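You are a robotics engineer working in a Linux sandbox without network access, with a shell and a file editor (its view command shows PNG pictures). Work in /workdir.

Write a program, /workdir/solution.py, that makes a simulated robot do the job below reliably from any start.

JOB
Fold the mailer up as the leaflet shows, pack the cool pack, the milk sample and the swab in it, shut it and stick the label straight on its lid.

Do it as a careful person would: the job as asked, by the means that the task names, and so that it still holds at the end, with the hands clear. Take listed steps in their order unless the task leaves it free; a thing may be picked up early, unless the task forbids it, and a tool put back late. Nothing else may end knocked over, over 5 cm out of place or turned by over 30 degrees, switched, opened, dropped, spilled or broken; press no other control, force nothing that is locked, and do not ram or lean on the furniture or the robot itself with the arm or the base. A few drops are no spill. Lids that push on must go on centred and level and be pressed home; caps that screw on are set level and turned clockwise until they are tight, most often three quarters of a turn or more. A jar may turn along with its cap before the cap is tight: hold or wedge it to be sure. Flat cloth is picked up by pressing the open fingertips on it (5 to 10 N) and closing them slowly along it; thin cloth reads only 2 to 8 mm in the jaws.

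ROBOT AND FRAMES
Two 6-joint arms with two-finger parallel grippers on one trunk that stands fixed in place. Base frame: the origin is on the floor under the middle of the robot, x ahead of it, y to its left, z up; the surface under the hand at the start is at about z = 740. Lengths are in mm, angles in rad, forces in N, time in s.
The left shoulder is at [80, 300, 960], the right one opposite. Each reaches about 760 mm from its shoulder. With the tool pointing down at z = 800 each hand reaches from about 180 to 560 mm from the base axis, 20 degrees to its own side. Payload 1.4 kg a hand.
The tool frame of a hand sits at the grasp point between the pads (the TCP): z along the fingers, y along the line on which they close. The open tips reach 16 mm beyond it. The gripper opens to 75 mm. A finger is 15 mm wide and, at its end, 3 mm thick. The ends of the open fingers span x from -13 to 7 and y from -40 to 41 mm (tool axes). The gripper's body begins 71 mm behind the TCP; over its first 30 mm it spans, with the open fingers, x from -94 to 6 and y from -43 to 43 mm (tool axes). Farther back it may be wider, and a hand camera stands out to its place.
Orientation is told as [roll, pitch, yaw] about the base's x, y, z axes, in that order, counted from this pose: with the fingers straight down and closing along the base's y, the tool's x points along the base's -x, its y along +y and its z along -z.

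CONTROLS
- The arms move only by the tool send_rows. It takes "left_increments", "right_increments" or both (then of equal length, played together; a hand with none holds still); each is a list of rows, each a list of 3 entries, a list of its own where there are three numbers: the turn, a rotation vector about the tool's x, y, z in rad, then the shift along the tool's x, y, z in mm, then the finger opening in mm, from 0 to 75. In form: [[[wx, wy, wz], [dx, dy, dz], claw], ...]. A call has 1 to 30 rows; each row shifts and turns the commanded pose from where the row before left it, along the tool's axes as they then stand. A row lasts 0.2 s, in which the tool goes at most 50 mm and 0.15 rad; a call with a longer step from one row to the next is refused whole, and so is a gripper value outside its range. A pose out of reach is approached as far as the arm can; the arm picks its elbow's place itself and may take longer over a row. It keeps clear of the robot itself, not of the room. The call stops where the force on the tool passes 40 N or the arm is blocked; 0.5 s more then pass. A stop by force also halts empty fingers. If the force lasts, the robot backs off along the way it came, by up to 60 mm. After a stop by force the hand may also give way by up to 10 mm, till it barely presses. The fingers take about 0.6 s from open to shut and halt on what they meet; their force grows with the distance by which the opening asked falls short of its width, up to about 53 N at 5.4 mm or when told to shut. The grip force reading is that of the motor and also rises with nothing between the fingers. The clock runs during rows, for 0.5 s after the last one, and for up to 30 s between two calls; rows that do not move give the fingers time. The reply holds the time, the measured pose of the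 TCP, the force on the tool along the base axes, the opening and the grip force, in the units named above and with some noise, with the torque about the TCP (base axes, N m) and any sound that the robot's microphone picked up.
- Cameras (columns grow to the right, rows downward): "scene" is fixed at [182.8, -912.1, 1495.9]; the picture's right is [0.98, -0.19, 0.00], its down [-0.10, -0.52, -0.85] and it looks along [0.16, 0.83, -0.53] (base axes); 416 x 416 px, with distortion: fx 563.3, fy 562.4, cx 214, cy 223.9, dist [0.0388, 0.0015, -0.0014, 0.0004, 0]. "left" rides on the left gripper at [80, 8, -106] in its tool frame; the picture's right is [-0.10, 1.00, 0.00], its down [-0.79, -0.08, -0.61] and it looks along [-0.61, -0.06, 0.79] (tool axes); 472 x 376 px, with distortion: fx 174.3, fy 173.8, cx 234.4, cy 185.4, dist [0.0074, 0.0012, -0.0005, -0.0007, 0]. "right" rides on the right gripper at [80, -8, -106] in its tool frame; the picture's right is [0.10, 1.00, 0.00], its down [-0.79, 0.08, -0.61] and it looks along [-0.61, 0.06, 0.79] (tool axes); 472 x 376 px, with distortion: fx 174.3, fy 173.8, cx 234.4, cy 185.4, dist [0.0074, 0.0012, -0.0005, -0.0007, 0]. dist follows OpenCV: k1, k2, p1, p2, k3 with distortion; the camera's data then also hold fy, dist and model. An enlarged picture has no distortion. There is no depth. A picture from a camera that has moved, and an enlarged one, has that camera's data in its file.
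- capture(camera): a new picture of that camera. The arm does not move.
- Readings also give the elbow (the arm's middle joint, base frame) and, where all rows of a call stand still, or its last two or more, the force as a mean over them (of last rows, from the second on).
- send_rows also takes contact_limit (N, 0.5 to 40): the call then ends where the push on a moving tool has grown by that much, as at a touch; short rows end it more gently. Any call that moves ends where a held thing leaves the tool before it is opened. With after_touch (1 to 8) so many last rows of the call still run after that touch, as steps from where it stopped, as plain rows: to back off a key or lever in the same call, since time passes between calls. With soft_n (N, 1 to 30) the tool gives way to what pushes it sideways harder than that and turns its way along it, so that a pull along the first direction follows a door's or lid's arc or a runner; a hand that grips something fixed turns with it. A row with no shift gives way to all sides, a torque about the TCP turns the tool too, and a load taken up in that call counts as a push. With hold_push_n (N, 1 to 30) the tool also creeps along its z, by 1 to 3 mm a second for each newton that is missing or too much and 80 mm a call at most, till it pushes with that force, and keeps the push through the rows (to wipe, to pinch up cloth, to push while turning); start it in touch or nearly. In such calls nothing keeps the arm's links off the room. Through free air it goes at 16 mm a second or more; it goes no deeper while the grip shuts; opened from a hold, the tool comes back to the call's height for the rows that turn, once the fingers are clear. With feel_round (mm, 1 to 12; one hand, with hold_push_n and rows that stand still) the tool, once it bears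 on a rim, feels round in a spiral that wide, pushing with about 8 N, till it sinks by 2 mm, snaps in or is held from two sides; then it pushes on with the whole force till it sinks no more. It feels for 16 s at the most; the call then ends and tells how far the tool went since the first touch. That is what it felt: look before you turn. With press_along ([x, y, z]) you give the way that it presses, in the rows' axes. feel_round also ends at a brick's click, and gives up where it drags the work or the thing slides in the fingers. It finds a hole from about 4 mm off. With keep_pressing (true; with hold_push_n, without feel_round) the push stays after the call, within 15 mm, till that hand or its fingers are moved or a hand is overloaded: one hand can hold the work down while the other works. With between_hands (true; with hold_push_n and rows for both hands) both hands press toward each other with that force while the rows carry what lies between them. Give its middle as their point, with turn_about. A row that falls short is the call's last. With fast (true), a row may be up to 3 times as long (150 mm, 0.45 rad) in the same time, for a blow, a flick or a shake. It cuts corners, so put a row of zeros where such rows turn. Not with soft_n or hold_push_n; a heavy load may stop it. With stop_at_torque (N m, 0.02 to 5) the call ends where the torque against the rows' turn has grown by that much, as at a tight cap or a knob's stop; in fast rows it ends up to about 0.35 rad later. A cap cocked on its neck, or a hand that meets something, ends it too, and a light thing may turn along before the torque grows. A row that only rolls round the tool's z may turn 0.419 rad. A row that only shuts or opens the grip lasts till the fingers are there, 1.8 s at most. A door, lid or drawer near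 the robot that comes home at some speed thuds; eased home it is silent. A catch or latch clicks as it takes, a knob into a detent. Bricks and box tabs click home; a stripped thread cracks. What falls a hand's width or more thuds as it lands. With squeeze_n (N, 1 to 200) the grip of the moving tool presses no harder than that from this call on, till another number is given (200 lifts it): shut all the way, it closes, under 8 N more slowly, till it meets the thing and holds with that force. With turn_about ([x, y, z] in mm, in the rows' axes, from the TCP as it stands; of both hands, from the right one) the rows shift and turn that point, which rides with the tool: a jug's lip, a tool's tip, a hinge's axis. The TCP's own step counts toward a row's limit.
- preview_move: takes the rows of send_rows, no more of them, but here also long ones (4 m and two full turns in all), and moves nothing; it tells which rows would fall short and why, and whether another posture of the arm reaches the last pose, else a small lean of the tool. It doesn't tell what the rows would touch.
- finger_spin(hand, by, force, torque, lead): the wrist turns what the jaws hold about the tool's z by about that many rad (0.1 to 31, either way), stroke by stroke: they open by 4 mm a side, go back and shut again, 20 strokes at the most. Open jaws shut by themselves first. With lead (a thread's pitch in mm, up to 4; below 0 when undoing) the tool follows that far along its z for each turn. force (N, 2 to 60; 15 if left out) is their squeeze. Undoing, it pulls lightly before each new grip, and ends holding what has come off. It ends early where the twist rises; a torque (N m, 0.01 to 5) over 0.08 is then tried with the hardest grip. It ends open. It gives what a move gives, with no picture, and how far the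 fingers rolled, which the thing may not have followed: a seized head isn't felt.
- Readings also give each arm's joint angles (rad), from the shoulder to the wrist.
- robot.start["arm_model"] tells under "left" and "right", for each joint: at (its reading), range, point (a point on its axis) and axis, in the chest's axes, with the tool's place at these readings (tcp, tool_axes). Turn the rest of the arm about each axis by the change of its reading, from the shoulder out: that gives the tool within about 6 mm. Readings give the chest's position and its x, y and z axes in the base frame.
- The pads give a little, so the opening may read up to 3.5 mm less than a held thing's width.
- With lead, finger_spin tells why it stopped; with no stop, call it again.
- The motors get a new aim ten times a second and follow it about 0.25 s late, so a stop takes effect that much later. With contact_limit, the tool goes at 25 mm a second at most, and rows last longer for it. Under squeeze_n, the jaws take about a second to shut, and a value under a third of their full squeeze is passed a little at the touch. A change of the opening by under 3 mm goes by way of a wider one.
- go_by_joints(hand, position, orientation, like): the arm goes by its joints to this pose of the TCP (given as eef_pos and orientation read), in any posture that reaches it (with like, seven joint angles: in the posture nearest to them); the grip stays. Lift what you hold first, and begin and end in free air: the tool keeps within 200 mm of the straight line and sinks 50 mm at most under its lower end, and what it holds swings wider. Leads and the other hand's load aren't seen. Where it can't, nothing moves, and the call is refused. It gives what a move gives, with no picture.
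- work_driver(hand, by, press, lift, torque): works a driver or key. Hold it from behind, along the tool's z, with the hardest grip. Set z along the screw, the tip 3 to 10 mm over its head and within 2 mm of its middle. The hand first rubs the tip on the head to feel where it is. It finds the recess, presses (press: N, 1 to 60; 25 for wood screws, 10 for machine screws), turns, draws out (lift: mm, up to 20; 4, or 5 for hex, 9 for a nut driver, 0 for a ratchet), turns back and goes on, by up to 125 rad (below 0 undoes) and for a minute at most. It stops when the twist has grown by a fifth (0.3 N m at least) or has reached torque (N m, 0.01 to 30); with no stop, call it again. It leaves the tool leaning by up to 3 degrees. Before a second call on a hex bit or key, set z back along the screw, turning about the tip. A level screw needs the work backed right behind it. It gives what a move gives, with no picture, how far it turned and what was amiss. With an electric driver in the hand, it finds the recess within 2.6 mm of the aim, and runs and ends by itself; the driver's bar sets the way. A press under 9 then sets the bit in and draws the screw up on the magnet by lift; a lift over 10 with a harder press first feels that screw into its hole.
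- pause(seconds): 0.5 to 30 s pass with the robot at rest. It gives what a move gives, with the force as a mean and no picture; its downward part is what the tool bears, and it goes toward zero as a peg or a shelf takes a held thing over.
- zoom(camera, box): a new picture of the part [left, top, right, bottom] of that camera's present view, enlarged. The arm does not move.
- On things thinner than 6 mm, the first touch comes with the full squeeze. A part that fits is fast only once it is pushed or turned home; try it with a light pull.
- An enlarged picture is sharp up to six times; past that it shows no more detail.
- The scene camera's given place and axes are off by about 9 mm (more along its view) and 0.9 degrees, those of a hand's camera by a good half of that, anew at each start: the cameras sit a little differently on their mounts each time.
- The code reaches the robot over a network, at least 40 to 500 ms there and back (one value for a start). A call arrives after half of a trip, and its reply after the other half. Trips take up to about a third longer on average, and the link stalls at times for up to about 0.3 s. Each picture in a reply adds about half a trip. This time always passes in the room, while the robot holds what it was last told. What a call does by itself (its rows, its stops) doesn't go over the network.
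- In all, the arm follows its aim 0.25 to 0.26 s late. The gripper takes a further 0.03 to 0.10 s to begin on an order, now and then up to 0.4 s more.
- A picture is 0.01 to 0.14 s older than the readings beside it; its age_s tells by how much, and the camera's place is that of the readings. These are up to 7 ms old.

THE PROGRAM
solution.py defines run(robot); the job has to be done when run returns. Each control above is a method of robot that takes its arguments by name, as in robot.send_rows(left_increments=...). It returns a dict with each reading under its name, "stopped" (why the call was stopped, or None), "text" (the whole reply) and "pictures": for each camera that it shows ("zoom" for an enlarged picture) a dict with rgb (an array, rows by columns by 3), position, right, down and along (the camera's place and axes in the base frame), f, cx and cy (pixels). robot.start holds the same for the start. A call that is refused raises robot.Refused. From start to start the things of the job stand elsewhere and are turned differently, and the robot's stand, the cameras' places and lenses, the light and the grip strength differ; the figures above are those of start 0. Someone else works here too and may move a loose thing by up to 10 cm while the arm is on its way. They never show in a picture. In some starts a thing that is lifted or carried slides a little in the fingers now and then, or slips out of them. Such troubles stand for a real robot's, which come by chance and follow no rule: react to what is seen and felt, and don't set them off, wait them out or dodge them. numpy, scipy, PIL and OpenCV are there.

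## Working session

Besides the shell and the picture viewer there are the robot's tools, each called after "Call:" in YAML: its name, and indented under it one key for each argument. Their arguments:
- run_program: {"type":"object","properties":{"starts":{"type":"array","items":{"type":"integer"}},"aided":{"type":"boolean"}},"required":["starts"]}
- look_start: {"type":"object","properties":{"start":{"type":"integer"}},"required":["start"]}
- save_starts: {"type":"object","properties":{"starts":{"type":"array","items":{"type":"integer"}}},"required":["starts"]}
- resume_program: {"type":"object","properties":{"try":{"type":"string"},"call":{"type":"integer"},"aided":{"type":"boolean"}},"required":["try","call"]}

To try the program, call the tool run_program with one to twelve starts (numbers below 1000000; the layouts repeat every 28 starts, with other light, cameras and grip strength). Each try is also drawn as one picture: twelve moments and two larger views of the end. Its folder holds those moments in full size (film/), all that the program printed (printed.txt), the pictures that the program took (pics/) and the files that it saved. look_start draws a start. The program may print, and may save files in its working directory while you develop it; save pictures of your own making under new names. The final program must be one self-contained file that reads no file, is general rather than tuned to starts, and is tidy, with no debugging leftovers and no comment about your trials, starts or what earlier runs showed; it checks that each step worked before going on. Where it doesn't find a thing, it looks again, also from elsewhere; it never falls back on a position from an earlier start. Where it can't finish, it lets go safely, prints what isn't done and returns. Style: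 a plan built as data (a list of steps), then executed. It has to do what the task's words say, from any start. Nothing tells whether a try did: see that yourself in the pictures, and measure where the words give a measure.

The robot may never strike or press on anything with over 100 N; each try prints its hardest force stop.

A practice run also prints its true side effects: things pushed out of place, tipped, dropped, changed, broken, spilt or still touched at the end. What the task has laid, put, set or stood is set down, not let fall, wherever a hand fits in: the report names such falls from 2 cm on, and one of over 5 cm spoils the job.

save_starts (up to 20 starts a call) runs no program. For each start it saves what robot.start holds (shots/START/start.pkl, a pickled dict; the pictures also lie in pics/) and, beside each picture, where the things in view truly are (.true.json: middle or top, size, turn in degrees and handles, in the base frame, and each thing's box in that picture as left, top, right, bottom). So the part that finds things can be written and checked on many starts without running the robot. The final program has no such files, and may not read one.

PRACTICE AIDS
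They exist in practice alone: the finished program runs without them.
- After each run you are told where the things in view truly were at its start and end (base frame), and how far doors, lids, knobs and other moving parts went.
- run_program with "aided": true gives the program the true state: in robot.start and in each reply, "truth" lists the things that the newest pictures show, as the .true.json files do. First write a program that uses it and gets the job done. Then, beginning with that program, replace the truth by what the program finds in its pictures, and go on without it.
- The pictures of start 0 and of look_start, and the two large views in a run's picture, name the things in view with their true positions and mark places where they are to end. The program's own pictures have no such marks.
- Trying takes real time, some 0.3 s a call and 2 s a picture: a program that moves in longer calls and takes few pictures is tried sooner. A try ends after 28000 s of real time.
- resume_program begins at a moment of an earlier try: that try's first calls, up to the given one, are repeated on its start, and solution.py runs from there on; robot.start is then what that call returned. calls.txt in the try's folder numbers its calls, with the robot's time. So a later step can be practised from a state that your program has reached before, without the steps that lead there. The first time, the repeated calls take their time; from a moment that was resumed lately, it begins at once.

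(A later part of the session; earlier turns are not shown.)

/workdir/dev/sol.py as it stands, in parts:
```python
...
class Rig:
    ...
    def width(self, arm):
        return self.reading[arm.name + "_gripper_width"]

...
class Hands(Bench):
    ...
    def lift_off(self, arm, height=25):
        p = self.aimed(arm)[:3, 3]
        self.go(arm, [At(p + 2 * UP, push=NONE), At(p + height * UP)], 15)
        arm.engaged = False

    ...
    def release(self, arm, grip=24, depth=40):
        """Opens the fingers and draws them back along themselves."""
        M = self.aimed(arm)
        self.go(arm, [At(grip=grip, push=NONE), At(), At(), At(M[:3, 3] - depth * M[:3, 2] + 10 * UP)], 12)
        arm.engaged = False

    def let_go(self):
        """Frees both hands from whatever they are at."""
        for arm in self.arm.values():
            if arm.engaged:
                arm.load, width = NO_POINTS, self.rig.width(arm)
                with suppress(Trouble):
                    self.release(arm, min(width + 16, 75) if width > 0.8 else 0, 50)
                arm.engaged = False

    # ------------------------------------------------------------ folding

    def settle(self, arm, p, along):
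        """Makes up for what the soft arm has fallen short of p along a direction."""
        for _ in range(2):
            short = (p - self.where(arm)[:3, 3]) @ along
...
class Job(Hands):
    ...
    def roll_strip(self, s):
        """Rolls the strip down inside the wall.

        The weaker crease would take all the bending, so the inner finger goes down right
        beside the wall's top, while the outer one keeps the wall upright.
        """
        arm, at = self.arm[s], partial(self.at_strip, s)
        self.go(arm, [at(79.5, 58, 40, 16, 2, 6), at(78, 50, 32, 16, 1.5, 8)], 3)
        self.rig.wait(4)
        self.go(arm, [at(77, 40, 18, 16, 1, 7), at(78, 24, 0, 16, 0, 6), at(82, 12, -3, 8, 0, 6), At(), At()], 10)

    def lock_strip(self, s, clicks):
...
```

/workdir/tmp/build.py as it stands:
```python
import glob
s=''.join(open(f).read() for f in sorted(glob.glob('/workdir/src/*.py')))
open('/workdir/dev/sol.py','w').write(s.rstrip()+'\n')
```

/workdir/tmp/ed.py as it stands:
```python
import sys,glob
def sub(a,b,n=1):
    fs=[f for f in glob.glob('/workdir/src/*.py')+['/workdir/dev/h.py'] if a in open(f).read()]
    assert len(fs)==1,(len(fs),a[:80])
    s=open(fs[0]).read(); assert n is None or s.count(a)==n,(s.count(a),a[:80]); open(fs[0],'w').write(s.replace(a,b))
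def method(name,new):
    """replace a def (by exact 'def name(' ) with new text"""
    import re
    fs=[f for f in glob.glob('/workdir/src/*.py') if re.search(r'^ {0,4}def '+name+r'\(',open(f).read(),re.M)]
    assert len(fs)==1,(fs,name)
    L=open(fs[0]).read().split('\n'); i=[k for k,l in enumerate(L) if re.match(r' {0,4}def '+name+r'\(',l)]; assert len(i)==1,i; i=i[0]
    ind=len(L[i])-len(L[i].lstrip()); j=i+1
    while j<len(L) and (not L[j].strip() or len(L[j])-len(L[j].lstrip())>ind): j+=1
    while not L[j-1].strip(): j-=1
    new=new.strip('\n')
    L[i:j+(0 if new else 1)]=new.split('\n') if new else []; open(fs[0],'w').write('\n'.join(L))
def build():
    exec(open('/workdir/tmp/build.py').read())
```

```bash
cd /workdir; cat src/d_rig.py; cat src/c_things.py; ls runs | tail -20; cat runs/077*/log.txt | tail -50
```

```text
# ---------------------------------------------------------------- moving

# A waypoint of the fingertips; what is left out stays as it was.
At = namedtuple("At", "p R grip push", defaults=(None,) * 4)
# One row of a move: the pose asked for, the fingertips' aim, the opening and the push.
Order = namedtuple("Order", "sent aim grip push")

HAND_GAP, LINK_GAP, THING_GAP = 18, 22, 14


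def row_between(A, B, grip):
    change = inverse(A) @ B
    return [rotvec_of(change[:3, :3]).tolist(), change[:3, 3].tolist(), float(grip)]


def rows_needed(A, B, shift, turn):
    return max(norm(B[:3, 3] - A[:3, 3]) / shift, norm(rotvec_of(A[:3, :3].T @ B[:3, :3])) / turn)


def camera_place(picture):
    axes = np.array([picture["right"], picture["down"], picture["along"]]).T
    return pose(picture["position"], Rotation.from_matrix(axes).as_matrix())


class Rig:
    """Moves the fingertips along waypoints, and finds free routes between them."""

    def __init__(self, robot):
        self.robot, self.reading, self.clicks = robot, robot.start, 0
        self.left, self.right = Arm("left"), Arm("right")
        self.arm = {1: self.left, -1: self.right}
        self.lens = robot.start["pictures"]
        for arm in self.arm.values():
            arm.mount = inverse(self.read(arm)) @ camera_place(self.lens[arm.name])
            self.take_stock(arm)

    def call(self, name, **arguments):
        try:
            reply = getattr(self.robot, name)(**arguments)
        except self.robot.Refused as refusal:
            raise Trouble(f"{name} was refused: {refusal}")
        if "left_eef_pos" in reply:
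            self.reading = reply
            self.clicks += str(reply.get("heard", "")).count("click")
        return reply

    def picture(self, camera, box=None):
        if box is None:
            return self.call("capture", camera=camera)["pictures"][camera]
        return self.call("zoom", camera=camera, box=[int(side) for side in box])["pictures"]["zoom"]

    def read(self, arm):
        turn = Rotation.from_euler("xyz", self.reading[arm.name + "_orientation"])
        return pose(self.reading[arm.name + "_eef_pos"], turn.as_matrix() @ FINGERS_DOWN)

    def tip(self, arm):
        return arm.tip_at(arm.joints(self.read(arm)))

    def felt(self, arm):
        return arm.felt(self.read(arm))

    def width(self, arm):
        return self.reading[arm.name + "_gripper_width"]

    def take_stock(self, arm):
        arm.sent, arm.aim, arm.push = self.read(arm), self.tip(arm), NONE

    def rein_in(self, arm):
        """After a stop it isn't known exactly what an arm was last told; this tells it anew."""
        self.take_stock(arm)
        with suppress(Trouble):
            self.call("go_by_joints", hand=arm.name, position=list(self.reading[arm.name + "_eef_pos"]),
                      orientation=list(self.reading[arm.name + "_orientation"]))
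            arm.astray = False

    def wait(self, seconds):
        self.call("pause", seconds=seconds)

    def move(self, paths, frame=np.eye(4), step=30, **options):
        """Plays each arm's waypoints (given in frame) together, step mm in a row at most."""
        now, orders = {arm: (arm.aim, arm.grip, arm.push) for arm in paths}, []
        for i in range(max(map(len, paths.values()))):
            then, count = {}, 1
            for arm, (tip, grip, push) in now.items():
                at = paths[arm][min(i, len(paths[arm]) - 1)]
                then[arm] = (pose(tip[:3, 3] if at.p is None else apply(frame, at.p),
                                  tip[:3, :3] if at.R is None else frame[:3, :3] @ at.R),
                             grip if at.grip is None else at.grip,
                             push if at.push is None else frame[:3, :3] @ at.push)
                count = max(count, rows_needed(tip, then[arm][0], step, 0.12), norm(then[arm][2] - push) / 3)
            for t in np.linspace(0, 1, int(np.ceil(count - 1e-6)) + 1)[1:]:
                orders.append({})
                for arm in paths:
                    (A, g0, f0), (B, g1, f1) = now[arm], then[arm]
                    state = blend(A, B, t), g0 + (g1 - g0) * t, f0 + (f1 - f0) * t
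                    orders[-1][arm] = Order(arm.command(*state), *state)
            now = then
        self.play(orders, options)

    def play(self, orders, options):
        """Sends the orders as rows.  A stop makes both arms forget what they were told."""
        while orders:
            rows, played = {arm.name + "_increments": [] for arm in orders[0]}, []
            while orders and len(played) < 30:
                need = max(rows_needed(arm.sent, order.sent, 49, 0.145) for arm, order in orders[0].items())
                for arm, order in orders[0].items():
                    sent = blend(arm.sent, order.sent, 1 / max(np.ceil(need), 1))
                    rows[arm.name + "_increments"].append(row_between(arm.sent, sent, order.grip))
                    arm.sent, arm.aim, arm.grip, arm.push = order._replace(sent=sent)
                played.append(orders[0] if need > 1 else orders.pop(0))
            reply = self.call("send_rows", **rows, **options)
            stopped = reply["stopped"] or ("out of reach" if "out of reach" in reply["text"] else "")
            if stopped:
                idle = {arm: Order(arm.sent, arm.aim, arm.grip, arm.push) for arm in self.arm.values()}
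                for arm in self.arm.values():
                    arm.astray = True
                    if reply["stopped"] or f"{arm.name} hand out of reach" in reply["text"]:
                        self.take_stock(arm)
                if "left the tool" not in stopped:
                    raise Trouble(f"a move ended early ({stopped})")
                done = int(re.search(r"row (\d+)", reply["text"])[1])
                orders = [idle | order for order in played[min(done, len(played) - 1):] + orders]

    def beside(self, arm):
        partner = self.arm[-arm.side]
        return cKDTree(partner.outline(partner.aim, partner.grip)), partner.links(partner.aim)

    def crowded(self, arm, tip, grip):
        """Whether the other arm is near this pose."""
        other, links = self.beside(arm)
        return arm.gap(tip, grip, other) < 40 or arm.link_gap(tip, links) < 55

    def allowed(self, arm, route):
        """Whether the robot itself would follow the route."""
        route = route[::-1][::len(route) // 30 + 1][::-1]
        sent = [arm.sent] + [arm.command(M, arm.grip, NONE) for M in route]
        rows = [row_between(A, B, arm.grip) for A, B in zip(sent, sent[1:])]
        return "fall short" not in self.call("preview_move", **{arm.name + "_increments": rows})["text"]

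    def route(self, arm, goal, grip, things, gap=THING_GAP):
        """A short route that is nowhere tighter than it has to be at its own ends.

        It leaves and arrives in a straight line, and goes by the joints in between.
        """
        things, (other, links) = cKDTree(things), self.beside(arm)
        start, goal = (arm.tip_at(arm.joints(arm.command(end, grip, NONE))) for end in (arm.aim, goal))
        grip = max(grip, arm.grip)

        def room(tip):
            hand = apply(tip, arm.hand(grip))
            return vec(arm.gap(tip, grip, other) - HAND_GAP, arm.link_gap(tip, links) - LINK_GAP,
                       arm.gap(tip, grip, things) - gap, hand[:, 2].min() - TABLE - gap, off_beam(hand).min() - 20)

        def sidings(end, count):
            """Straight ways from an end that lose no room, each with its last posture."""
            least, found = room(end).clip(None, 0) - 2.5, [([end], arm.posture(end))]
            toward = unit((vec(60, 300 * arm.side, 0) - end[:3, 3]) * (1, 1, 0))
            for way in (UP, -end[:3, 2], unit(UP + toward), unit(UP + V * arm.side), unit(UP - U),
                        unit(UP + U), V * arm.side)[:count]:
                line = [end]
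                for far in (5, 11, 19, 32, 48, 66, 86, 108, 130, 150):
                    line = line + [pose(way * far) @ end]
                    if (room(line[-1]) < least).any():
                        break
                    if far in (32, 66, 108, 150) and arm.reaches(line[-1], 2, grip):
                        found.append((line, arm.posture(line[-1])))
            return [(line, q) for line, q in found if room(line[-1]).min() > -3] or found

        def distance(a, b):
            return norm((a - b) * (450, 450, 350, 230, 180, 130))

        def swing(a, b):
            return np.linspace(a, b, 2 + int(distance(a, b) / 20))[1:]

        def length(line):
            return norm(line[-1][:3, 3] - line[0][:3, 3])

        def proposals(count, spreads):
            leaving, arriving, found = sidings(start, count), sidings(goal, count), {}
            for spread in spreads:
                (out, a), (back, b) = (ways[chance.integers(len(ways))] for ways in (leaving, arriving))
                via = a + (b - a) * chance.random(6) + chance.normal(0, spread, 6) if spread else (a + b) / 2
                via = np.clip(via, JOINT_LOW + 0.1, JOINT_HIGH - 0.1)
                found[round(length(out) + length(back) + distance(a, via) + distance(via, b), 3)] = out, a, via, b, back
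            return [found[cost] for cost in sorted(found)]

        chance, wide = np.random.default_rng(0), np.repeat([0, 0.15, 0.3, 0.5], 200)
        for count, spreads, slack in ((0, [0], 3), (1, [0] * 80, 3), (7, wide, 3), (7, wide, 8)):
            refused = 0
            for out, a, via, b, back in proposals(count, spreads):
                postures = np.vstack([swing(a, via), swing(via, b)])
                least = np.minimum(room(out[-1]), room(back[-1])).clip(None, 0) - slack
                if (count > 1 or least.min() > -7) and all((room(arm.tip_at(q)) > least).all() for q in chance.permutation(postures)):
                    route = out[2::2] + [arm.tip_at(q) for q in postures[-3::-2][::-1]] + back[::-2]
                    if self.allowed(arm, route):
                        return route
                    if (refused := refused + 1) > 7:
                        break
        raise NoRoute(f"no free route for the {arm.name} hand")

    def travel(self, arm, goal, grip, things, gap=THING_GAP):
        if arm.astray:
            self.rein_in(arm)
        route = self.route(arm, goal, grip, things, gap)
        self.move({arm: [At(M[:3, 3], M[:3, :3], grip, NONE) for M in route]}, step=44)
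# ---------------------------------------------------------------- the things to pack

class Mark(namedtuple("Mark", "colour height middle length width round outlined", defaults=[False, True])):
    """A coloured part of a thing, as seen from above; middle is along the thing's x."""

    def distance(self, points):
        """From the part's outline; below zero inside it."""
        corner = self.width / 2 if self.round else 2
        beyond = abs(points - (self.middle, 0)) - (self.length / 2, self.width / 2) + corner
        return np.linalg.norm(beyond.clip(0), axis=-1) + beyond.max(-1).clip(None, 0) - corner


class Item(namedtuple("Item", "length width height grip_height side_lean turns marks")):
    """An item's frame is under its middle, with x along its length."""

    def points(self):
        points = block(self.length, self.width, self.height, 7)
        if self.length == self.width:
            points[:, :2] *= np.minimum(1, self.width / 2 / (np.hypot(*points[:, :2].T) + 1e-9))[:, None]
        return points

    def grasps(self):
        """Poses of the fingertips on the item, each with a cost, the most natural first."""
        grasps = []
        for yaw in self.turns:
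            for back in range(-30, 41, 10):
                for side in np.arange(-self.side_lean, self.side_lean + 1, 8):
                    for along in (0, -10, 10) if self.length > self.width else (0,):
                        R = about(UP, yaw) @ stance(0, -back, side)
                        z = self.grip_height + self.width / 2 * abs(sin(side))
                        p = R[:, 2] * (z - self.height / 2) / R[2, 2] + about(UP, yaw) @ vec(along, 0, self.height / 2)
                        grasps.append((pose(p, R), abs(back) / 15 + abs(side) / 4 + abs(along) / 8))
        return sorted(grasps, key=lambda grasp: grasp[1])


ITEMS = {"cool pack": Item(96, 50, 20, 5, 8, (0, 180), [Mark("blue", 10, 0, 90, 53)]),
         "milk sample": Item(46, 46, 34, 12, 0, range(0, 360, 30), [Mark("red", 28, 0, 48, 48, True)]),
         "swab": Item(113, 20, 17, 3, 24, (0, 180),
                      [Mark("green", 12, 44, 28, 20), Mark("pale", 11, -14, 88, 18)])}
PACKED = {"cool pack": pose((4, -27, CARD)),
          "milk sample": pose((2, 34, CARD)),
          "swab": pose((0, -17, CARD + 20), about(UP, -45))}

# The label's frame is in its middle, with x along it, away from the end that overhangs the feeder.
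LABEL_MARKS = [Mark("pale", 0, 0, 90, 60), Mark("dark", 0, 74, 40, 100, outlined=False)]
LABEL_LEVEL = TABLE + 75
FEEDER = np.vstack([block(126, 120, 75) + (37, 0, -75), block(100, 70, 4)])

LEAFLET = lattice((0, -220, 0), (0, 220, 330), 14).reshape(-1, 3) @ about(V, 12).T
WALL = lattice((100, 0, TABLE), (760, 0, 1300), 20).reshape(-1, 3)
067_start7
068_start7
069_start7
070_start7
071_start7
072_start0
072_start1
072_start10
072_start12
072_start19
072_start22
072_start25
072_start4
072_start6
072_start9
073_start1
074_start1
075_start1
076_start1
077_start1
## from ('072_start1', 512)
===== 512 before 13 t=800 cpu=0
## 13 raise the back wall and roll the right side over its ears @ 512
515 pinch r[94 -87 37]e[-1 0 -0]g2.2 | 
516 swing_back r[56 -87 52]e[-3 1 -1]g2.2 | t1 M(-5,0,0) back=45
519 pinch l[55 87 54]e[-4 -1 1]g1.9 | t1 M(-6,-2,0) lbe=90
520 shift_held l[103 89 53]e[-6 0 1]g1.9 r[103 -88 51]e[-6 -2 -2]g2.2 | M(40,-1,0) 
521 release r[37 -86 94]e[1 2 -1]g23.9 | M(-10,-2,0) 
522 swing_back l[20 87 39]e[-3 -1 1]g1.9 | M(-2,-4,1) back=90 lid=-8
523 hold_back l[19 96 36]e[-5 -1 -1]d33g1.9 | M(-2,-4,2) lbe=74
525 travel r[1 -184 151]e[1 1 1]g23.9 | M(-1,-5,2) lid=-1
## 526 look (0.7,2.9,0.4) drift5 back=91 | err front-8 
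529 stand_strip r[-8 -230 6]e[-0 0 1] | M(-0,-3,-0) 
530 stand_strip r[-9 -214 5]e[-1 -4 -1] | M(-0,-3,-0) 
531 stand_strip r[-9 -205 24]e[-1 -4 -3] | M(-1,-3,-1) rt=6 ri=31
532 stand_strip r[-9 -190 49]e[-1 -1 -1] | M(-1,-3,-1) ro=8 rt=10 ri=37
533 stand_strip r[-10 -173 67]e[-2 -1 -3] | M(-2,-2,-1) ro=18 rt=12 ri=40
534 stand_strip r[-8 -147 83]e[-0 0 0] | M(-2,-2,-1) ro=40 ri=37
535 stand_strip r[-9 -124 78]e[-1 -0 -0] | M(-2,-2,-2) ro=63 rt=6 ri=26
536 stand_strip r[-5 -106 60]e[3 7 9]g16.5 | M(-2,-2,-2) ro=87 rt=2 ri=20
537 stand_strip r[-1 -93 59]e[7 8 14]d14g16.4 | M(1,5,-1) rfe=95 ro=91 rt=11 rbe=95 lbe=75
538 stand_strip r[-1 -93 59]e[7 8 14]d14g16.4 | M(1,5,-1) rfe=98 rbe=98
539 stand_strip r[-9 -99 63]e[-1 1 -1]g16.5 | M(-3,0,-4) rfe=91 rt=2 rbe=91 lbe=78
540 stand_strip r[-10 -95 73]e[-2 2 -1]g16.5 | M(-4,1,-5) 
541 stand_strip r[-12 -89 72]e[-4 2 -1]g16.4 | M(-5,1,-5) rt=11 ri=30
542 stand_strip r[-12 -85 66]e[-4 3 2]g17.2 | M(-5,1,-5) rt=27 ri=37
543 hold_back l[29 93 40]e[-1 4 2]g2.1 | M(-5,2,-5) 
544 roll_strip r[-9 -80 62]e[-1 7 7]d27g18.0 | M(-4,6,-5) rfe=96 rt=38 rbe=96 lbe=80 ri=40
545 roll_strip r[-10 -82 49]e[-2 4 1]d29g17.1 | M(-4,5,-5) rfe=93 rt=99 rbe=93 ri=44
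 !! ['stopped in row 9 (right hand): the force on the tool passed its limit at 48 N (the readings are from after the stop); the commanded pose is now the measured one']
547 roll_strip r[-1 -78 37]e[0 0 0]g16.3 | M(-3,7,-4) rfe=90 rt=88 rbe=90 ri=75
## TROUBLE 547 sol.Trouble: a move ended early (stopped in row 9 (right hand): the force on the tool passed its limit at 48 N (the readings are from after the stop); the commanded pose is now the measured one) @ play:677 < move:655 < move:67 < g
## GAVE UP
===== 547 end t=864 cpu=3
548 release l[-1 104 87]e[0 -2 -1]g18.0 | M(-2,7,-4) rt=86 ri=78
549 release r[-33 -79 81]e[-4 -2 -8]g31.9 | t11 M(-33,-10,-5) ro=88 rt=80 ri=61
552 travel l[-26 266 210]e[1 1 -0]g18.0 | t11 M(-34,-10,-5) back=82
555 travel r[-56 -335 211]e[-1 -1 1]g31.4 | t47 M(-122,-151,10) ro=52 back=47 rt=56 rbe=84 ri=40
## END cpu3 floor=0 front=89 back=47 lid=-1 tuck=-0 lfe=88 lbe=80 lw=0 lo=1 lt=3 li=14 rfe=89 rbe=84 rw=0 ro=52 rt=56 ri=40 cool(249.8,476.0,167.0) milk(409.4,434.0,3.0) swab(308.0,318.9,-13.0) labe(172.0,-284.0,-19.0)
```

```bash
cd /workdir; cat runs/074*/log.txt | cut -c1-170 | tail -75; cat src/b_arm.py
```

```text
## from ('072_start1', 512)
===== 512 before 13 t=800 cpu=1
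## 13 raise the back wall and roll the right side over its ears @ 512
515 pinch r[96 -86 40]e[1 1 3]g2.2 | 
516 swing_back r[57 -87 54]e[-1 1 1]g2.2 | M(-2,0,0) back=46
519 pinch l[55 88 54]e[-4 0 2]g2.3 | M(-2,0,0) lbe=91
520 shift_held l[100 89 55]e[-8 1 2]g2.3 r[103 -87 54]e[-6 -1 1]g2.4 | M(41,1,0) 
521 release r[37 -86 95]e[1 2 -1]g24.1 | M(-9,1,-0) 
522 swing_back l[19 87 38]e[-4 -1 0]g1.9 | M(-1,-2,0) back=90 lid=-8
523 raise_back l[17 98 35]e[-7 1 -3]d35g1.9 | M(0,-2,1) lbe=74
525 travel r[1 -184 151]e[1 1 1]g24.2 | M(1,-3,2) lid=-1
## 526 look (0.2,2.6,0.6) drift3 back=91 | err front-7 
529 stand_strip r[-8 -142 97]e[-0 1 -1] | M(-1,-2,-1) ro=45 rt=10 ri=36
530 roll_strip r[-7 -120 61]e[1 6 9] | M(-2,-1,-2) ro=69 rt=0 ri=20
531 roll_strip r[-8 -108 55]e[0 4 5]g12.1 | M(-3,-0,-2) ro=82
532 roll_strip r[-7 -100 54]e[1 2 4]g17.8 | M(-3,0,-2) ro=90
533 roll_strip r[-10 -99 62]e[-2 2 0]g17.9 | M(-5,2,-4) lbe=78
534 roll_strip r[-10 -95 70]e[-2 3 -0]g17.8 | M(-5,2,-4) rt=2
535 roll_strip r[-12 -88 68]e[-4 2 -2]g17.7 | M(-6,4,-5) rt=12 ri=29
536 roll_strip r[-12 -83 63]e[-4 2 -1]g18.0 | M(-6,4,-5) rt=39 ri=32
537 roll_strip r[-12 -80 57]e[-4 4 -1]d17g20.6 | M(-6,5,-5) rt=65 ri=38
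 !! ['stopped in row 2 (right hand): the held thing left the tool; the commanded pose is now the measured one']
 !! ['stopped in row 2 (right hand): the held thing left the tool; the commanded pose is now the measured one']
540 roll_strip r[-9 -81 53]e[-1 3 1]d26g19.5 | M(-4,7,-4) ro=87 rt=90 ri=31
541 roll_strip r[-9 -79 49]e[-1 5 3]d28g20.4 | M(-4,7,-4) rt=89 ri=43
542 roll_strip r[-10 -75 38]e[-2 7 0]d18g27.6 | M(-4,7,-4) ri=54
543 roll_strip r[-13 -77 23]e[-5 5 -3]d14g24.6 | M(-4,7,-4) ro=89 rt=92 ri=72
544 roll_strip r[-12 -76 14]e[-4 8 -3]d17g23.6 | M(-4,7,-4) rt=89 ri=75
545 lock_strip r[-11 -79 23]e[-3 7 -3]g21.5 | t2 M(-3,2,-4) lo=2 rt=83 ri=84
546 lock_strip r[-15 -89 4]e[-7 -2 -3]g15.5 | M(-3,2,-4) rt=71 ri=109
547 lock_strip r[-12 -88 24]e[-4 -2 -2]g20.7 | M(-3,2,-4) ri=107
548 lock_strip r[-23 -88 3]e[-15 -1 -4]g15.1 | M(-2,2,-3) rfe=91 rt=74 ri=106
549 lock_strip r[-11 -89 23]e[-3 -2 -3]g21.1 | M(-2,2,-3) 
 !! ['heard: click, click']
550 lock_strip r[-28 -91 1]e[-20 -4 -6]d16g15.1 | M(-1,1,-3) rt=80 ri=100
551 lock_strip r[-11 -87 74]e[-3 -1 -2]g22.3 | M(-1,1,-3) lbe=76
552 lock_strip r[-11 -87 67]e[-3 -1 -0]g2.2 | M(-1,1,-3) 
553 lock_strip r[-16 -90 60]e[-8 -4 -2]d31g2.1 | M(-1,1,-3) rt=87 ri=93
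555 release l[-3 104 73]e[-3 -1 -4]g24.1 | M(-15,2,2) lo=0 lbe=71
558 travel l[0 185 151]e[0 0 1]g24.1 | M(-14,2,2) back=84
## 563 look (0.6,1.3,-0.0) drift14 ro=90 rt=87 ri=93 back=84 | err rfe-5 
===== 563 before 14 t=900 cpu=4
## 14 roll the left side over its ears @ 563
566 pinch r[-60 -35 38]e[0 0 0]g2.4 | t1 
567 close_side r[-60 -36 37]e[-0 -1 -1]g2.4 | 
570 stand_strip l[-7 144 97]e[1 1 -1] | lo=27 lt=27 li=42
571 roll_strip l[-7 123 56]e[1 -3 4] | M(1,-2,-0) front=89 lo=4 lt=25 li=101
572 roll_strip l[-7 110 53]e[1 -2 3]g11.9 | M(1,-2,-0) lo=11 lt=23 li=114
573 roll_strip l[-7 100 53]e[1 -2 4]g18.1 | M(1,-2,-0) lo=15 lbe=79 li=120
574 roll_strip l[-7 99 65]e[1 -2 3]g18.1 | lo=12 lt=16 li=106
575 roll_strip l[-9 96 72]e[-1 -2 2]g18.1 | lo=10 lt=11 li=63
576 roll_strip l[-11 86 73]e[-3 -4 3]g18.1 | 
577 roll_strip l[-14 85 62]e[-6 -1 -2]g18.1 | 
578 roll_strip l[-20 89 48]e[-12 5 -10]g20.2 | 
579 roll_strip l[-24 92 40]e[-16 8 -11]g20.2 | lfe=80
580 roll_strip l[-24 92 36]e[-16 9 -11]g20.2 | 
581 roll_strip l[-20 88 30]e[-12 6 -7]g27.2 | 
582 roll_strip l[-19 89 21]e[-11 7 -5]g25.0 | 
583 roll_strip l[-18 91 10]e[-10 6 -6]g21.1 | 
584 lock_strip l[-9 87 25]e[-1 1 -1]g21.1 | lfe=82
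585 lock_strip l[-17 93 5]e[-9 6 -2]g14.7 | M(1,-2,-0) lfe=86 lo=4
586 lock_strip l[-8 86 27]e[0 -0 1]g20.8 | M(1,-2,-0) lo=7
587 lock_strip l[-18 95 3]e[-10 8 -4]g15.2 | lfe=88 lo=0
588 lock_strip l[-8 87 25]e[0 1 -1]g21.3 | lo=6
589 lock_strip l[-23 95 3]e[-15 8 -4]g14.5 | lo=1
590 lock_strip l[-7 86 74]e[1 -0 -2]g21.9 | lo=6 li=61
## 594 look (-0.1,1.1,0.0) drift2 lo=6 lt=11 li=61 | err lbe-6 lo+84 lt+80 li+29 rfe-5 FIX
595 release r[-62 -59 79]e[-0 0 0]g24.0 | 
## 601 look (-0.9,2.1,-0.6) drift1 back=84 lo=6 lt=10 li=61 | err lt+32 li-29 FIX
## TROUBLE 601 sol.Trouble: the left outer stands at only 6 degrees @ check:1662 < close_side:1850 < perform:1991
## GAVE UP
===== 601 end t=977 cpu=7
## END cpu8 floor=0 front=88 back=84 lid=-1 tuck=-1 lfe=88 lbe=79 lw=0 lo=6 lt=10 li=61 rfe=90 rbe=90 rw=-0 ro=90 rt=87 ri=93 cool(58.6,364.8,176.0) milk(222.8,348.3,12.0
# ---------------------------------------------------------------- the arms

FOREARM, FOREARM_BEND = np.hypot(245, 60), np.arctan2(60, 245)
JOINT_LOW = vec(-2.583, -1.536, 0.45, -1.536, 0.035, -2.059)
JOINT_HIGH = vec(3.019, 2.059, 3.054, 1.536, 3.107, 2.059)
JOINT_STIFFNESS = vec(300, 300, 300, 13, 13, 11)
MOST_GIVE = 45   # an arm that trails its command by much more counts as blocked
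JOINT_PLAY = vec(3, 4, 5, 6, 5, 6)
LINK_RADII = np.r_[[34] * 9, 52, [38] * 3, [36] * 3, [39] * 3]
TCP_TO_TIP = pose((0, 0, 16))
CAMERA_PLACE = vec(91, -8, -135)
NO_POINTS = np.zeros((0, 3))


def off_beam(points):
    """Distance from the cross beam that carries the arms; below zero inside it."""
    ahead, beyond = points[:, 0] - 165, abs(points[:, 2] - 827) - 40
    return np.hypot(ahead.clip(0), beyond.clip(0)) + np.maximum(ahead, beyond).clip(None, 0)


def finger_points(side, step):
    """One shut finger, seen from the fingertips."""
    sections = [(0, -5, 2.5), (-16, -19, 5), (-24, -25, 6.5), (-46, -43, 16), (-68, -94, 25),
                (-76, -94, 25)]
    return sleeve([(z, x, min(6, 5 - z / 16), 0, y * side) for z, x, y in sections], step)


class Arm:
    """Kinematics of one arm, what it was last told, and where that truly puts its fingertips."""

    FINGERS = {(side, fine): finger_points(side, 2 if fine else 11)
               for side in (1, -1) for fine in (True, False)}

    def __init__(self, name):
        self.name, self.side = name, 1 if name == "left" else -1
        self.faults = FAULTS_USUAL.copy()
        self.sent = self.aim = self.mount = None
        self.push, self.grip = NONE, 75.0
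        self.engaged = self.astray = False
        x, y, z = CAMERA_PLACE * (1, self.side, 1)
        self.body = np.vstack([
            sleeve([(-76, -94, 6, -43, 43), (-98, -94, 6, -43, 43)], 15),
            sleeve([(-98, -72, -16, -28, 28), (-205, -72, -16, -28, 28)], 15),
            block(36, 32, 36, 18) + (x, y, z - 18), spaced((-16, y, z), (x, y, z), 9)])
        self.load = NO_POINTS

    def chain(self, q):
        """Tool pose, joint points and joint axes at these joint angles."""
        s = self.side
        R1 = rot(UP * -s * q[0])
        R2, R3, R4 = (R1 @ rot(V * a) for a in np.cumsum(q[1:4]))
        R6 = R4 @ rot(U * -s * (q[4] - np.pi / 2)) @ rot(UP * -s * q[5])
        points = np.cumsum([(60, 300 * s, 960), 20 * R1[:, 0], 264 * R2[:, 2],
                            R3 @ (-60, 0, 245), 74 * R4[:, 2], NONE], 0)
        axes = np.array([-s * UP, R1[:, 1], R1[:, 1], R1[:, 1], -s * R4[:, 0], -s * R6[:, 2]])
        return pose(points[5] + R6 @ (44, 0, 166.3), R6), points, axes

    def joints(self, M):
        """Joint angles for a tool pose; out of reach, the elbow comes out overstretched."""
        s, x, z = self.side, M[:3, 0], M[:3, 2]
        wrist = M[:3, 3] - 166.3 * z - 44 * x - (60, 300 * s, 960)
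        out = unit(wrist * (1, 1, 0))
        pitch = np.arctan2(z @ out, z[2]) % (2 * np.pi)
        r, h = wrist @ out - 20 - 74 * np.sin(pitch), wrist[2] - 74 * np.cos(pitch)
        stretch = (r * r + h * h - 264 ** 2 - FOREARM ** 2) / (528 * FOREARM)
        elbow = np.arccos(min(max(stretch, -1), 0.99)) - 7 * min(max(stretch - 0.99, 0), 0.2)
        shoulder = np.arctan2(r, h) - np.arctan2(FOREARM * np.sin(elbow), 264 + FOREARM * np.cos(elbow))
        x0 = np.cos(pitch) * out - np.sin(pitch) * UP
        return vec(-s * np.arctan2(out[1], out[0]), shoulder, elbow + FOREARM_BEND,
                   pitch - shoulder - elbow - FOREARM_BEND,
                   np.pi / 2 + s * np.arcsin(z[1] * out[0] - z[0] * out[1]),
                   -s * np.arctan2(x @ cross(z, x0), x @ x0))

    def slack(self, q, grip):
        """How far a posture is from each joint's limits, in degrees, and from the beam, in mm."""
        M, points, _ = self.chain(q)
        hand = off_beam(apply(M @ TCP_TO_TIP, self.hand(grip))).min()
        return np.r_[np.degrees(q - JOINT_LOW), np.degrees(JOINT_HIGH - q), hand, off_beam(points[4:5]) - 32]

    def reaches(self, tip, margin, grip=0):
        return self.slack(self.posture(tip), grip).min() > margin

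    def weight(self, q):
        """Torque of the arm's own weight on each joint."""
        M, points, axes = self.chain(q)
        places = np.vstack([(points[1:4] + points[2:5]) / 2, points[4] + np.outer((20, 90), M[:3, 2])])
        moments = (places - points[:, None]) * vec(1.2, 0.9, 0.45, 0.4, 0.6)[:, None] * 9.81e-3
        moments = (moments * (np.arange(1, 6) >= np.arange(6)[:, None])[..., None]).sum(1)
        return moments[:, 0] * axes[:, 1] - moments[:, 1] * axes[:, 0]

    def true_tool(self, q, faults=None, weight=None):
        """Where the tool truly is when the joints read q."""
        faults = self.faults if faults is None else faults
        weight = self.weight(q) if weight is None else weight
        stand = pose((300, 0, 800)) @ twist(faults[18:24]) @ pose((-300, 0, -800))
        return stand @ self.chain(q + faults[:6] + faults[12:18] * weight)[0]

    def true_tip(self, read):
        return self.tip_at(self.joints(read))

    def levers(self, q):
        """Joint torque for each newton at the fingertips."""
        M, points, axes = self.chain(q)
        return cross(axes, (apply(M, (0, 0, 16)) - points) / 1000)

    def tip_at(self, q):
        return self.true_tool(q) @ TCP_TO_TIP

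    def camera(self, q, faults=None, weight=None):
        """Where the hand's camera truly is when the joints read q."""
        faults = self.faults if faults is None else faults
        return self.true_tool(q, faults, weight) @ self.mount @ twist(faults[6:12])

    def sighting(self, target, R, distance):
        """The fingertips' pose from which the camera has target in the part of its view that is free."""
        eye = (inverse(TCP_TO_TIP) @ self.mount)[:3, 3]
        return pose(target - R @ (eye + distance * vec(-sin(14), 0, cos(14))), R)

    def posture(self, tip):
        """The joint readings at which the fingertips truly are at tip."""
        q = self.joints(tip @ inverse(TCP_TO_TIP))
        for _ in range(3):
            q = self.joints(tip @ inverse(self.tip_at(q)) @ self.chain(q)[0])
        return q

    def command(self, tip, grip, push):
        """The pose to ask for, so that the soft arm holds its tips at tip while pushing.

        Near the arm's limits the hand leans about its tips by as little as it has to.
        """
        def loaded(lean):
            q = self.posture(tip @ pose(R=about(lean, 1)))
            give = self.levers(q) @ push / JOINT_STIFFNESS
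            return q + give * MOST_GIVE / max(1000 * norm(give @ self.levers(q)), MOST_GIVE)

        def strain(lean):
            return np.r_[lean, 10 * (self.slack(loaded(lean), grip) - 4).clip(None, 0)]

        q = loaded(NONE)
        if self.slack(q, grip).min() < 4:
            lean = least_squares(strain, NONE, ftol=1e-3, max_nfev=12).x
            q = loaded(lean)
            if norm(lean) > 16 or self.slack(q, grip).min() < 1:
                raise NoRoute(f"the {self.name} hand can't reach {tip[:3, 3].round()}")
        return self.chain(q)[0]

    def felt(self, read):
        """The push at the fingertips, told by how far the joints have given way."""
        q = self.joints(read)
        give = self.levers(q) / (JOINT_STIFFNESS * JOINT_PLAY)[:, None]
        return np.linalg.lstsq(give, (self.joints(self.sent) - q) / JOINT_PLAY, rcond=None)[0]

    def fingers(self, grip, fine=False):
        return np.vstack([self.FINGERS[side, fine] + V * side * grip / 2 for side in (1, -1)])

    def hand(self, grip):
        return np.vstack([self.fingers(grip), self.body, self.load])

    def links(self, tip):
        """Points along the middle of the forearm, the wrist and the wrist's motor."""
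        _, points, axes = self.chain(self.joints(tip @ inverse(TCP_TO_TIP)))
        return np.vstack([np.linspace(points[2], points[3], 9), np.linspace(points[3], points[4], 4),
                          points[4] + np.outer((22, 44, 66), axes[4] * self.side),
                          points[4] + np.outer((25, 50, 75), tip[:3, 2])])

    def gap(self, tip, grip, tree):
        """Distance from the hand and forearm to the nearest point of the tree."""
        to_hand = tree.query(apply(tip, self.hand(grip)), distance_upper_bound=40)[0]
        to_links = tree.query(self.links(tip), distance_upper_bound=80)[0] - 38
        return min(to_hand.min(), to_links.min(), 40)

    def link_gap(self, tip, others):
        """Distance between this arm's links and the other arm's."""
        between = np.linalg.norm(self.links(tip)[:, None] - others, axis=2)
        return (between - LINK_RADII - LINK_RADII[:, None]).min()

    def outline(self, tip, grip):
        """Points on the hand and forearm, as an obstacle for the other arm."""
        round_links = self.links(tip)[:, None] + 36 * np.vstack([np.eye(3), -np.eye(3)])
        return np.vstack([apply(tip, self.hand(grip)), round_links.reshape(-1, 3)])


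# What an arm's readings are off by: joint offsets, camera mount, sag under weight, stand.
FAULTS_USUAL = np.r_[np.zeros(12), 0, 0.001, 0, 0.011, 0, 0, np.zeros(6)]
FAULTS_SPREAD = np.r_[[0.05] * 6, [0.007] * 3, 4, 4, 8,
                      0.001, 0.002, 0.003, 0.008, 0.005, 0.001, [0.005] * 3, [8] * 3]
```

```bash
cd /workdir; python tmp/tr.py 072 | cut -c1-200; ls runs/072_start19; nproc; free -g
```

```text
== 072_start0 19:12 last#13@449 slides5: #0 5 left camera has seen too little of blank @ calibrate_arms<calibrate_arms ; #11 392 left inner still lies on table @ check_raised<lift_side ; #13 492 look 
== 072_start1 19:17 last#13@512 slides5: #2 235 front still lies on table @ check_raised<lift_front ; #12 488 right inner still lies on table @ check_raised<lift_side ; #13 555 right outer stands at o
== 072_start4 19:04 last#2@186 slides4: #2 220 left hand can't reach [228. 115. 742.] @ command<slide<slide<make_ready+++ ; GAVE UP ; END cpu36 
== 072_start6 19:00 last#1@123 slides0: #1 128 (stopped in row 8 (left hand): force on tool passed its limit at 61 N (readings are from after stop) @<tr+++ ; GAVE UP ; END cpu14 
== 072_start9 19:18 last#14@502 slides3: #2 220 (out of reach) @<lift_off<prise<lift_front ; #3 248 look (1.1,0.3,0.3) drift1 front=87 lfe=-14 rfe=-14 | err front+33 lfe-10 rfe-9 FIX ; #11 383 left in
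== 072_start10 19:19 last#13@476 slides1: #11 386 left inner still lies on table @ check_raised<lift_side ; #12 428 right inner still lies on table @ check_raised<lift_side+ ; #13 521 right outer stan
== 072_start12 19:03 last#2@145 slides0: #2 163 milk sample isn't where it was seen @ approach<carry<carry<clear_away<make_ready+++ ; GAVE UP ; END cpu26 
== 072_start19 19:19 last#22@677 slides1: #11 395 left inner still lies on table @ check_raised<lift_side ; #12 437 right inner still lies on table @ check_raised<lift_side ; END cpu80 floor=0 front=8
== 072_start22 19:16 last#13@428 slides1: #3 226 look (0.9,-0.5,0.3) drift1 front=87 lfe=-13 rfe=-13 | err front+43 lfe-14 rfe-10 FIX ; #6 276 front stands at only 83 degrees @ check<right_front ; #11
== 072_start25 19:30 last#21@687 slides17: #3 207 look (0.9,0.2,0.2) drift1 front=87 lfe=-13 rfe=-13 | err front+43 lfe-13 rfe-15 FIX ; #11 363 left inner still lies on table @ check_raised<lift_side 
brief.txt
calls.txt
film
film.png
final0706.pkl
log.txt
look0214.pkl
look0240.pkl
look0258.pkl
look0274.pkl
look0290.pkl
look0308.pkl
look0326.pkl
look0342.pkl
look0360.pkl
look0377.pkl
look0395.pkl
look0401.pkl
look0419.pkl
look0437.pkl
look0443.pkl
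look0461.pkl
look0474.pkl
look0500.pkl
look0533.pkl
look0553.pkl
look0575.pkl
look0613.pkl
look0629.pkl
look0645.pkl
look0661.pkl
look0677.pkl
pics
printed.txt
scan0145.pkl
scan0154.pkl
scan0593.pkl
solution.py
state157.pkl
state240.pkl
state258.pkl
state274.pkl
state290.pkl
state308.pkl
state326.pkl
state342.pkl
state360.pkl
state377.pkl
state419.pkl
state461.pkl
state500.pkl
state533.pkl
state553.pkl
state575.pkl
state613.pkl
state629.pkl
state645.pkl
state661.pkl
state677.pkl
state700.pkl
2
               total        used        free      shared  buff/cache   available
Mem:               3           0           3           0           0           3
Swap:              0           0           0
```

```bash
cd /workdir/tmp; cat > e.py <<'EOF'
from ed import *
sub("""        self.go(arm, [at(77, 40, 18, 16, 1, 7), at(78, 24, 0, 16, 0, 6), at(82, 12, -3, 8, 0, 6), At(), At()], 10)
""","""        self.go(arm, [at(70, 38, 14, 26, 1, 6), at(72, 24, 0, 24, 0, 6), at(76, 16, -3, 20, 0, 6),
                      at(82, 8, -5, 9, 0, 6), At(), At()], 10)
""")
method('let_go','''
    def let_go(self):
        """Frees both hands from whatever they are at; the one that holds the card comes last."""
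        for arm in sorted(self.arm.values(), key=lambda arm: (arm.grip == 0, self.rig.width(arm) > 0.8)):
            if arm.engaged:
                arm.load, width = NO_POINTS, self.rig.width(arm)
                with suppress(Trouble):
                    if arm.grip:
                        self.go(arm, [At(grip=min(width + 16, 75), push=NONE), At(), At()])
                        self.lift_off(arm, 70)
                    else:
                        self.release(arm, min(width + 16, 75) if width > 0.8 else 0, 50)
                arm.engaged = False
''')
build()
EOF
python e.py
```

```text
(no output)
```

Call:
resume_program:
  try: "072_start1"
  call: 512
  aided: true

```text
start 1: the program ran to its end; ended at 976 s after 100 calls; force stops 0; side effects: none; picture: runs/078_start1/film.png
truly, at the start (base frame, mm): mailer middle [327.0, -90.0, 741.0], turned -94.0 degrees; cool pack middle [417.0, 232.0, 750.0], turned -113.0 degrees; mailer inside top [331.0, -90.0, 743.0], turned -94.0 degrees; milk sample middle [509.0, 301.0, 757.0], turned -104.0 degrees; swab middle [538.0, 145.0, 748.0], turned 26.0 degrees; label middle [498.0, -356.0, 815.0], turned -96.0 degrees; mailer front wall middle [238.0, -83.0, 741.0], turned to 0.0 degrees (shut 90.0, open 0.0); mailer right front ear middle [230.0, -196.0, 741.0], turned to -0.0 degrees (shut 90.0, open 0.0); mailer left front ear middle [248.0, 30.0, 741.0], turned to -0.0 degrees (shut 90.0, open 0.0); mailer right outer wall middle [318.0, -211.0, 741.0], turned to -0.0 degrees (shut 90.0, open 0.0); mailer left outer wall middle [336.0, 31.0, 741.0], turned to -0.0 degrees (shut 90.0, open 0.0); mailer back wall middle [416.0, -97.0, 741.0], turned to -0.0 degrees (shut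 90.0, open 0.0); mailer right wall top middle [315.0, -245.0, 741.0], turned to 0.0 degrees (shut 90.0, open 0.0); mailer left wall top middle [339.0, 65.0, 741.0], turned to 0.0 degrees (shut 90.0, open 0.0); mailer right back ear middle [406.0, -210.0, 741.0], turned to 0.0 degrees (shut 90.0, open 0.0); mailer left back ear middle [423.0, 17.0, 741.0], turned to 0.0 degrees (shut 90.0, open 0.0)
truly, at the end (base frame, mm): mailer middle [379.0, 29.0, 741.0], turned -96.0 degrees; cool pack middle [403.0, 402.0, 750.0], turned -180.0 degrees; mailer inside top [383.0, 29.0, 743.0], turned -96.0 degrees; milk sample middle [568.0, 397.0, 757.0], turned 16.0 degrees; swab middle [564.0, 221.0, 748.0], turned 0.0 degrees; label middle [498.0, -356.0, 815.0], turned -96.0 degrees; mailer left lid wing middle [460.0, 124.0, 860.0], turned to 0.0 degrees (shut 90.0, open 0.0); mailer left wall top middle [387.0, 116.0, 803.0], turned to 88.5 degrees (shut 90.0, open 0.0); mailer right lid wing middle [441.0, -80.0, 860.0], turned to -1.3 degrees (shut 90.0, open 0.0); mailer left front ear middle [353.0, 120.0, 772.0], turned to 89.5 degrees (shut 90.0, open 0.0); mailer left outer wall middle [388.0, 120.0, 772.0], turned to 89.5 degrees (shut 90.0, open 0.0); mailer left inner wall middle [387.0, 113.0, 773.0], turned to 90.8 degrees (shut 90.0, open 0.0); label feeder middle [536.0, -359.0, 777.0], turned -96.0 degrees; mailer left back ear middle [423.0, 113.0, 773.0], turned to 89.5 degrees (shut 90.0, open 0.0); mailer right wall top middle [370.0, -58.0, 803.0], turned to 85.3 degrees (shut 90.0, open 0.0); mailer tuck flap middle [460.0, 21.0, 943.0], turned to -0.8 degrees (shut 90.0, open 0.0)
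truly, parts that move: mailer front wall turns from 90 (shut) to 0 (open) degrees: 0 at the start, 0 to 89.9 on the way, 87.8 at the end; mailer right front ear turns from 90 (shut) to 0 (open) degrees: -0 at the start, -0 to 95.5 on the way, 89.5 at the end; mailer left front ear turns from 90 (shut) to 0 (open) degrees: -0 at the start, -0 to 111.8 on the way, 89.5 at the end; mailer right outer wall turns from 90 (shut) to 0 (open) degrees: -0 at the start, -0.5 to 90.6 on the way, 89.5 at the end; mailer left outer wall turns from 90 (shut) to 0 (open) degrees: -0 at the start, -0.1 to 91.1 on the way, 89.5 at the end; mailer back wall turns from 90 (shut) to 0 (open) degrees: -0 at the start, -0 to 91.3 on the way, 84.2 at the end; mailer right wall top turns from 90 (shut) to 0 (open) degrees: 0 at the start, 0 to 99.5 on the way, 85.3 at the end; mailer left wall top turns from 90 (shut) to 0 (open) degrees: 0 at the start, 0 to 88.5 on the way, 88.5 at the end
```

```bash
cd /workdir; cat runs/078*/log.txt | cut -c1-170 | tail -n +20
```

```text
536 stand_strip r[-5 -106 60]e[3 7 9]g16.0 | M(-2,-2,-2) ro=87 rt=2 ri=20
537 stand_strip r[-1 -94 59]e[7 7 15]d14g16.0 | M(1,4,-1) rfe=94 ro=91 rt=10 rbe=94 lbe=74 rw=-2
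538 stand_strip r[-1 -94 59]e[7 8 15]d14g15.9 | M(1,4,-1) rfe=96 rbe=96
539 stand_strip r[-8 -100 63]e[-0 1 -2]g15.8 | M(-2,-1,-4) rt=4 lbe=76
540 stand_strip r[-11 -95 71]e[-3 2 -3]g15.8 | M(-5,1,-6) rfe=92 rbe=92 lbe=78
541 stand_strip r[-11 -91 70]e[-3 0 -3]g15.4 | M(-5,1,-6) rt=10 ri=30
542 stand_strip r[-12 -86 65]e[-4 2 1]g15.6 | M(-5,1,-6) rt=34 ri=35
543 hold_back l[28 94 41]e[-0 3 2]g1.8 | M(-5,2,-6) ri=32
544 roll_strip r[-10 -83 58]e[-2 4 3]d22g16.9 | M(-5,4,-6) rt=65 ri=34
545 roll_strip r[-9 -82 50]e[-1 4 3]d30g16.5 | M(-5,4,-6) rt=100 ri=37
 !! ['heard: click, click']
547 roll_strip r[-3 -84 16]e[5 2 5]d21g10.4 | M(-2,3,-3) rfe=90 rt=80 rbe=90 ri=101
548 lock_strip r[-8 -85 75]e[-0 1 -1]g21.7 | M(-7,0,-6) 
549 lock_strip r[-8 -85 67]e[-0 0 0]g3.0 | M(-7,0,-6) 
550 lock_strip r[-13 -88 61]e[-5 -3 -1]d35g3.0 | M(-8,0,-6) rt=85 ri=94
552 hold_back l[27 74 42]e[-3 -2 3]g1.9 | M(-9,-2,-8) lbe=103
553 release l[0 73 79]e[-4 -0 -0]g23.9 | M(-9,-2,-8) lbe=88
555 travel l[-3 185 152]e[-3 -0 2]g23.9 | M(-10,-2,-7) back=84
## 559 look (1.6,1.7,0.3) drift10 ro=90 rt=85 ri=94 back=84 | err front-10 lbe+11 
===== 559 before 14 t=885 cpu=5
## 14 roll the left side over its ears @ 559
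## 562 inspect swab (4.2,1.4,-0.6) moved 10
566 carry l[109 231 4]e[-4 -1 1]g18.4 | M(-1,-2,-0) 
567 carry l[108 231 28]e[-4 -1 -0]g18.4 | M(-1,-2,-0) 
570 carry l[178 194 12]e[-4 -3 2]g18.4 | M(-2,-2,-0) 
571 carry l[180 197 4]e[-5 -2 2]g18.4 | M(-2,-2,-0) 
572 carry l[180 195 4]e[-4 -3 2]g28.7 | M(-2,-2,-0) 
573 carry l[181 195 84]e[-4 -4 -1]g28.7 | M(-2,-2,-0) 
## 573 carried swab (560.0,220.0,0.0) err (-5.5,-3.4,-0.4) tilt 0
576 pinch r[-62 -34 38]e[-1 1 -0]g2.6 | t1 M(-1,-3,-0) 
577 close_side r[-62 -35 36]e[-1 -0 -2]d13g2.6 | t1 M(-1,-3,-0) 
580 stand_strip l[-12 229 7]e[-4 -1 2] | t1 M(-1,-3,-0) 
581 stand_strip l[-12 211 7]e[-4 1 1] | t1 M(-1,-3,-0) 
582 stand_strip l[-12 202 27]e[-4 1 -0] | t1 M(-1,-3,-0) lt=10 li=23
583 stand_strip l[-12 190 49]e[-4 1 -1] | t1 M(-1,-3,-0) lo=9 lt=13 li=28
584 stand_strip l[-12 174 68]e[-4 2 -1] | t1 M(-1,-3,-0) lo=19 lt=15 li=31
585 stand_strip l[-12 148 82]e[-4 0 -1] | t1 M(-0,-3,-1) lo=40 li=28
586 stand_strip l[-12 123 78]e[-4 -1 -0] | t1 M(-0,-3,-1) lo=62 lt=10 li=20
587 stand_strip l[-10 104 62]e[-2 -8 11]g16.2 | M(-0,-3,-1) front=88 lo=86 lt=6 li=16
588 stand_strip l[-8 95 55]e[0 -6 10]g16.1 | M(2,-6,-2) lfe=94 lo=90 lbe=92
589 stand_strip l[-8 95 55]e[0 -6 10]g16.1 | M(2,-6,-2) lfe=96
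590 stand_strip l[-10 102 62]e[-2 1 -2]g15.5 | M(2,0,-2) lfe=93
591 stand_strip l[-11 98 72]e[-3 1 -2]g15.6 | M(2,0,-2) lt=9
592 stand_strip l[-11 93 70]e[-3 2 -2]g15.4 | M(2,0,-2) lfe=98 lt=19 lbe=94 li=24
593 stand_strip l[-12 88 64]e[-4 0 -0]g16.1 | M(2,-0,-2) lfe=106 lt=51 lbe=96
594 roll_strip l[-10 87 58]e[-2 -0 4]d18g17.0 | M(2,-0,-2) lfe=112 lt=78 lbe=98
595 roll_strip l[-10 85 54]e[-2 -1 6]d27g17.4 | M(3,-2,-2) lt=84 li=21
 !! ['heard: click, click']
597 roll_strip l[-15 90 16]e[-7 4 5]g11.5 | M(3,-2,-3) lfe=90 lt=82 lbe=90 li=98
598 lock_strip l[-13 85 76]e[-5 -1 0]g22.2 | M(3,-2,-2) 
599 lock_strip l[-12 84 68]e[-4 -2 1]g2.2 | M(3,-2,-2) 
600 lock_strip l[-18 86 61]e[-10 1 -1]d31g2.2 | M(3,-1,-2) lt=88 li=91
602 release r[-63 -54 78]e[-0 1 -0]g24.0 | M(2,-2,-3) 
## 608 look (0.1,2.7,0.4) drift2 lo=90 lt=88 li=91 back=84 | err front-5 lfe-7 lbe+9 lo-6 
===== 608 end t=972 cpu=9
## END cpu9 floor=0 front=88 back=84 lid=-1 tuck=-1 lfe=90 lbe=90 lw=0 lo=90 lt=88 li=91 rfe=90 rbe=90 rw=-1 ro=90 rt=85 ri=94 cool(-15.1,373.5,-174.0) milk(149.5,385.7,2
```

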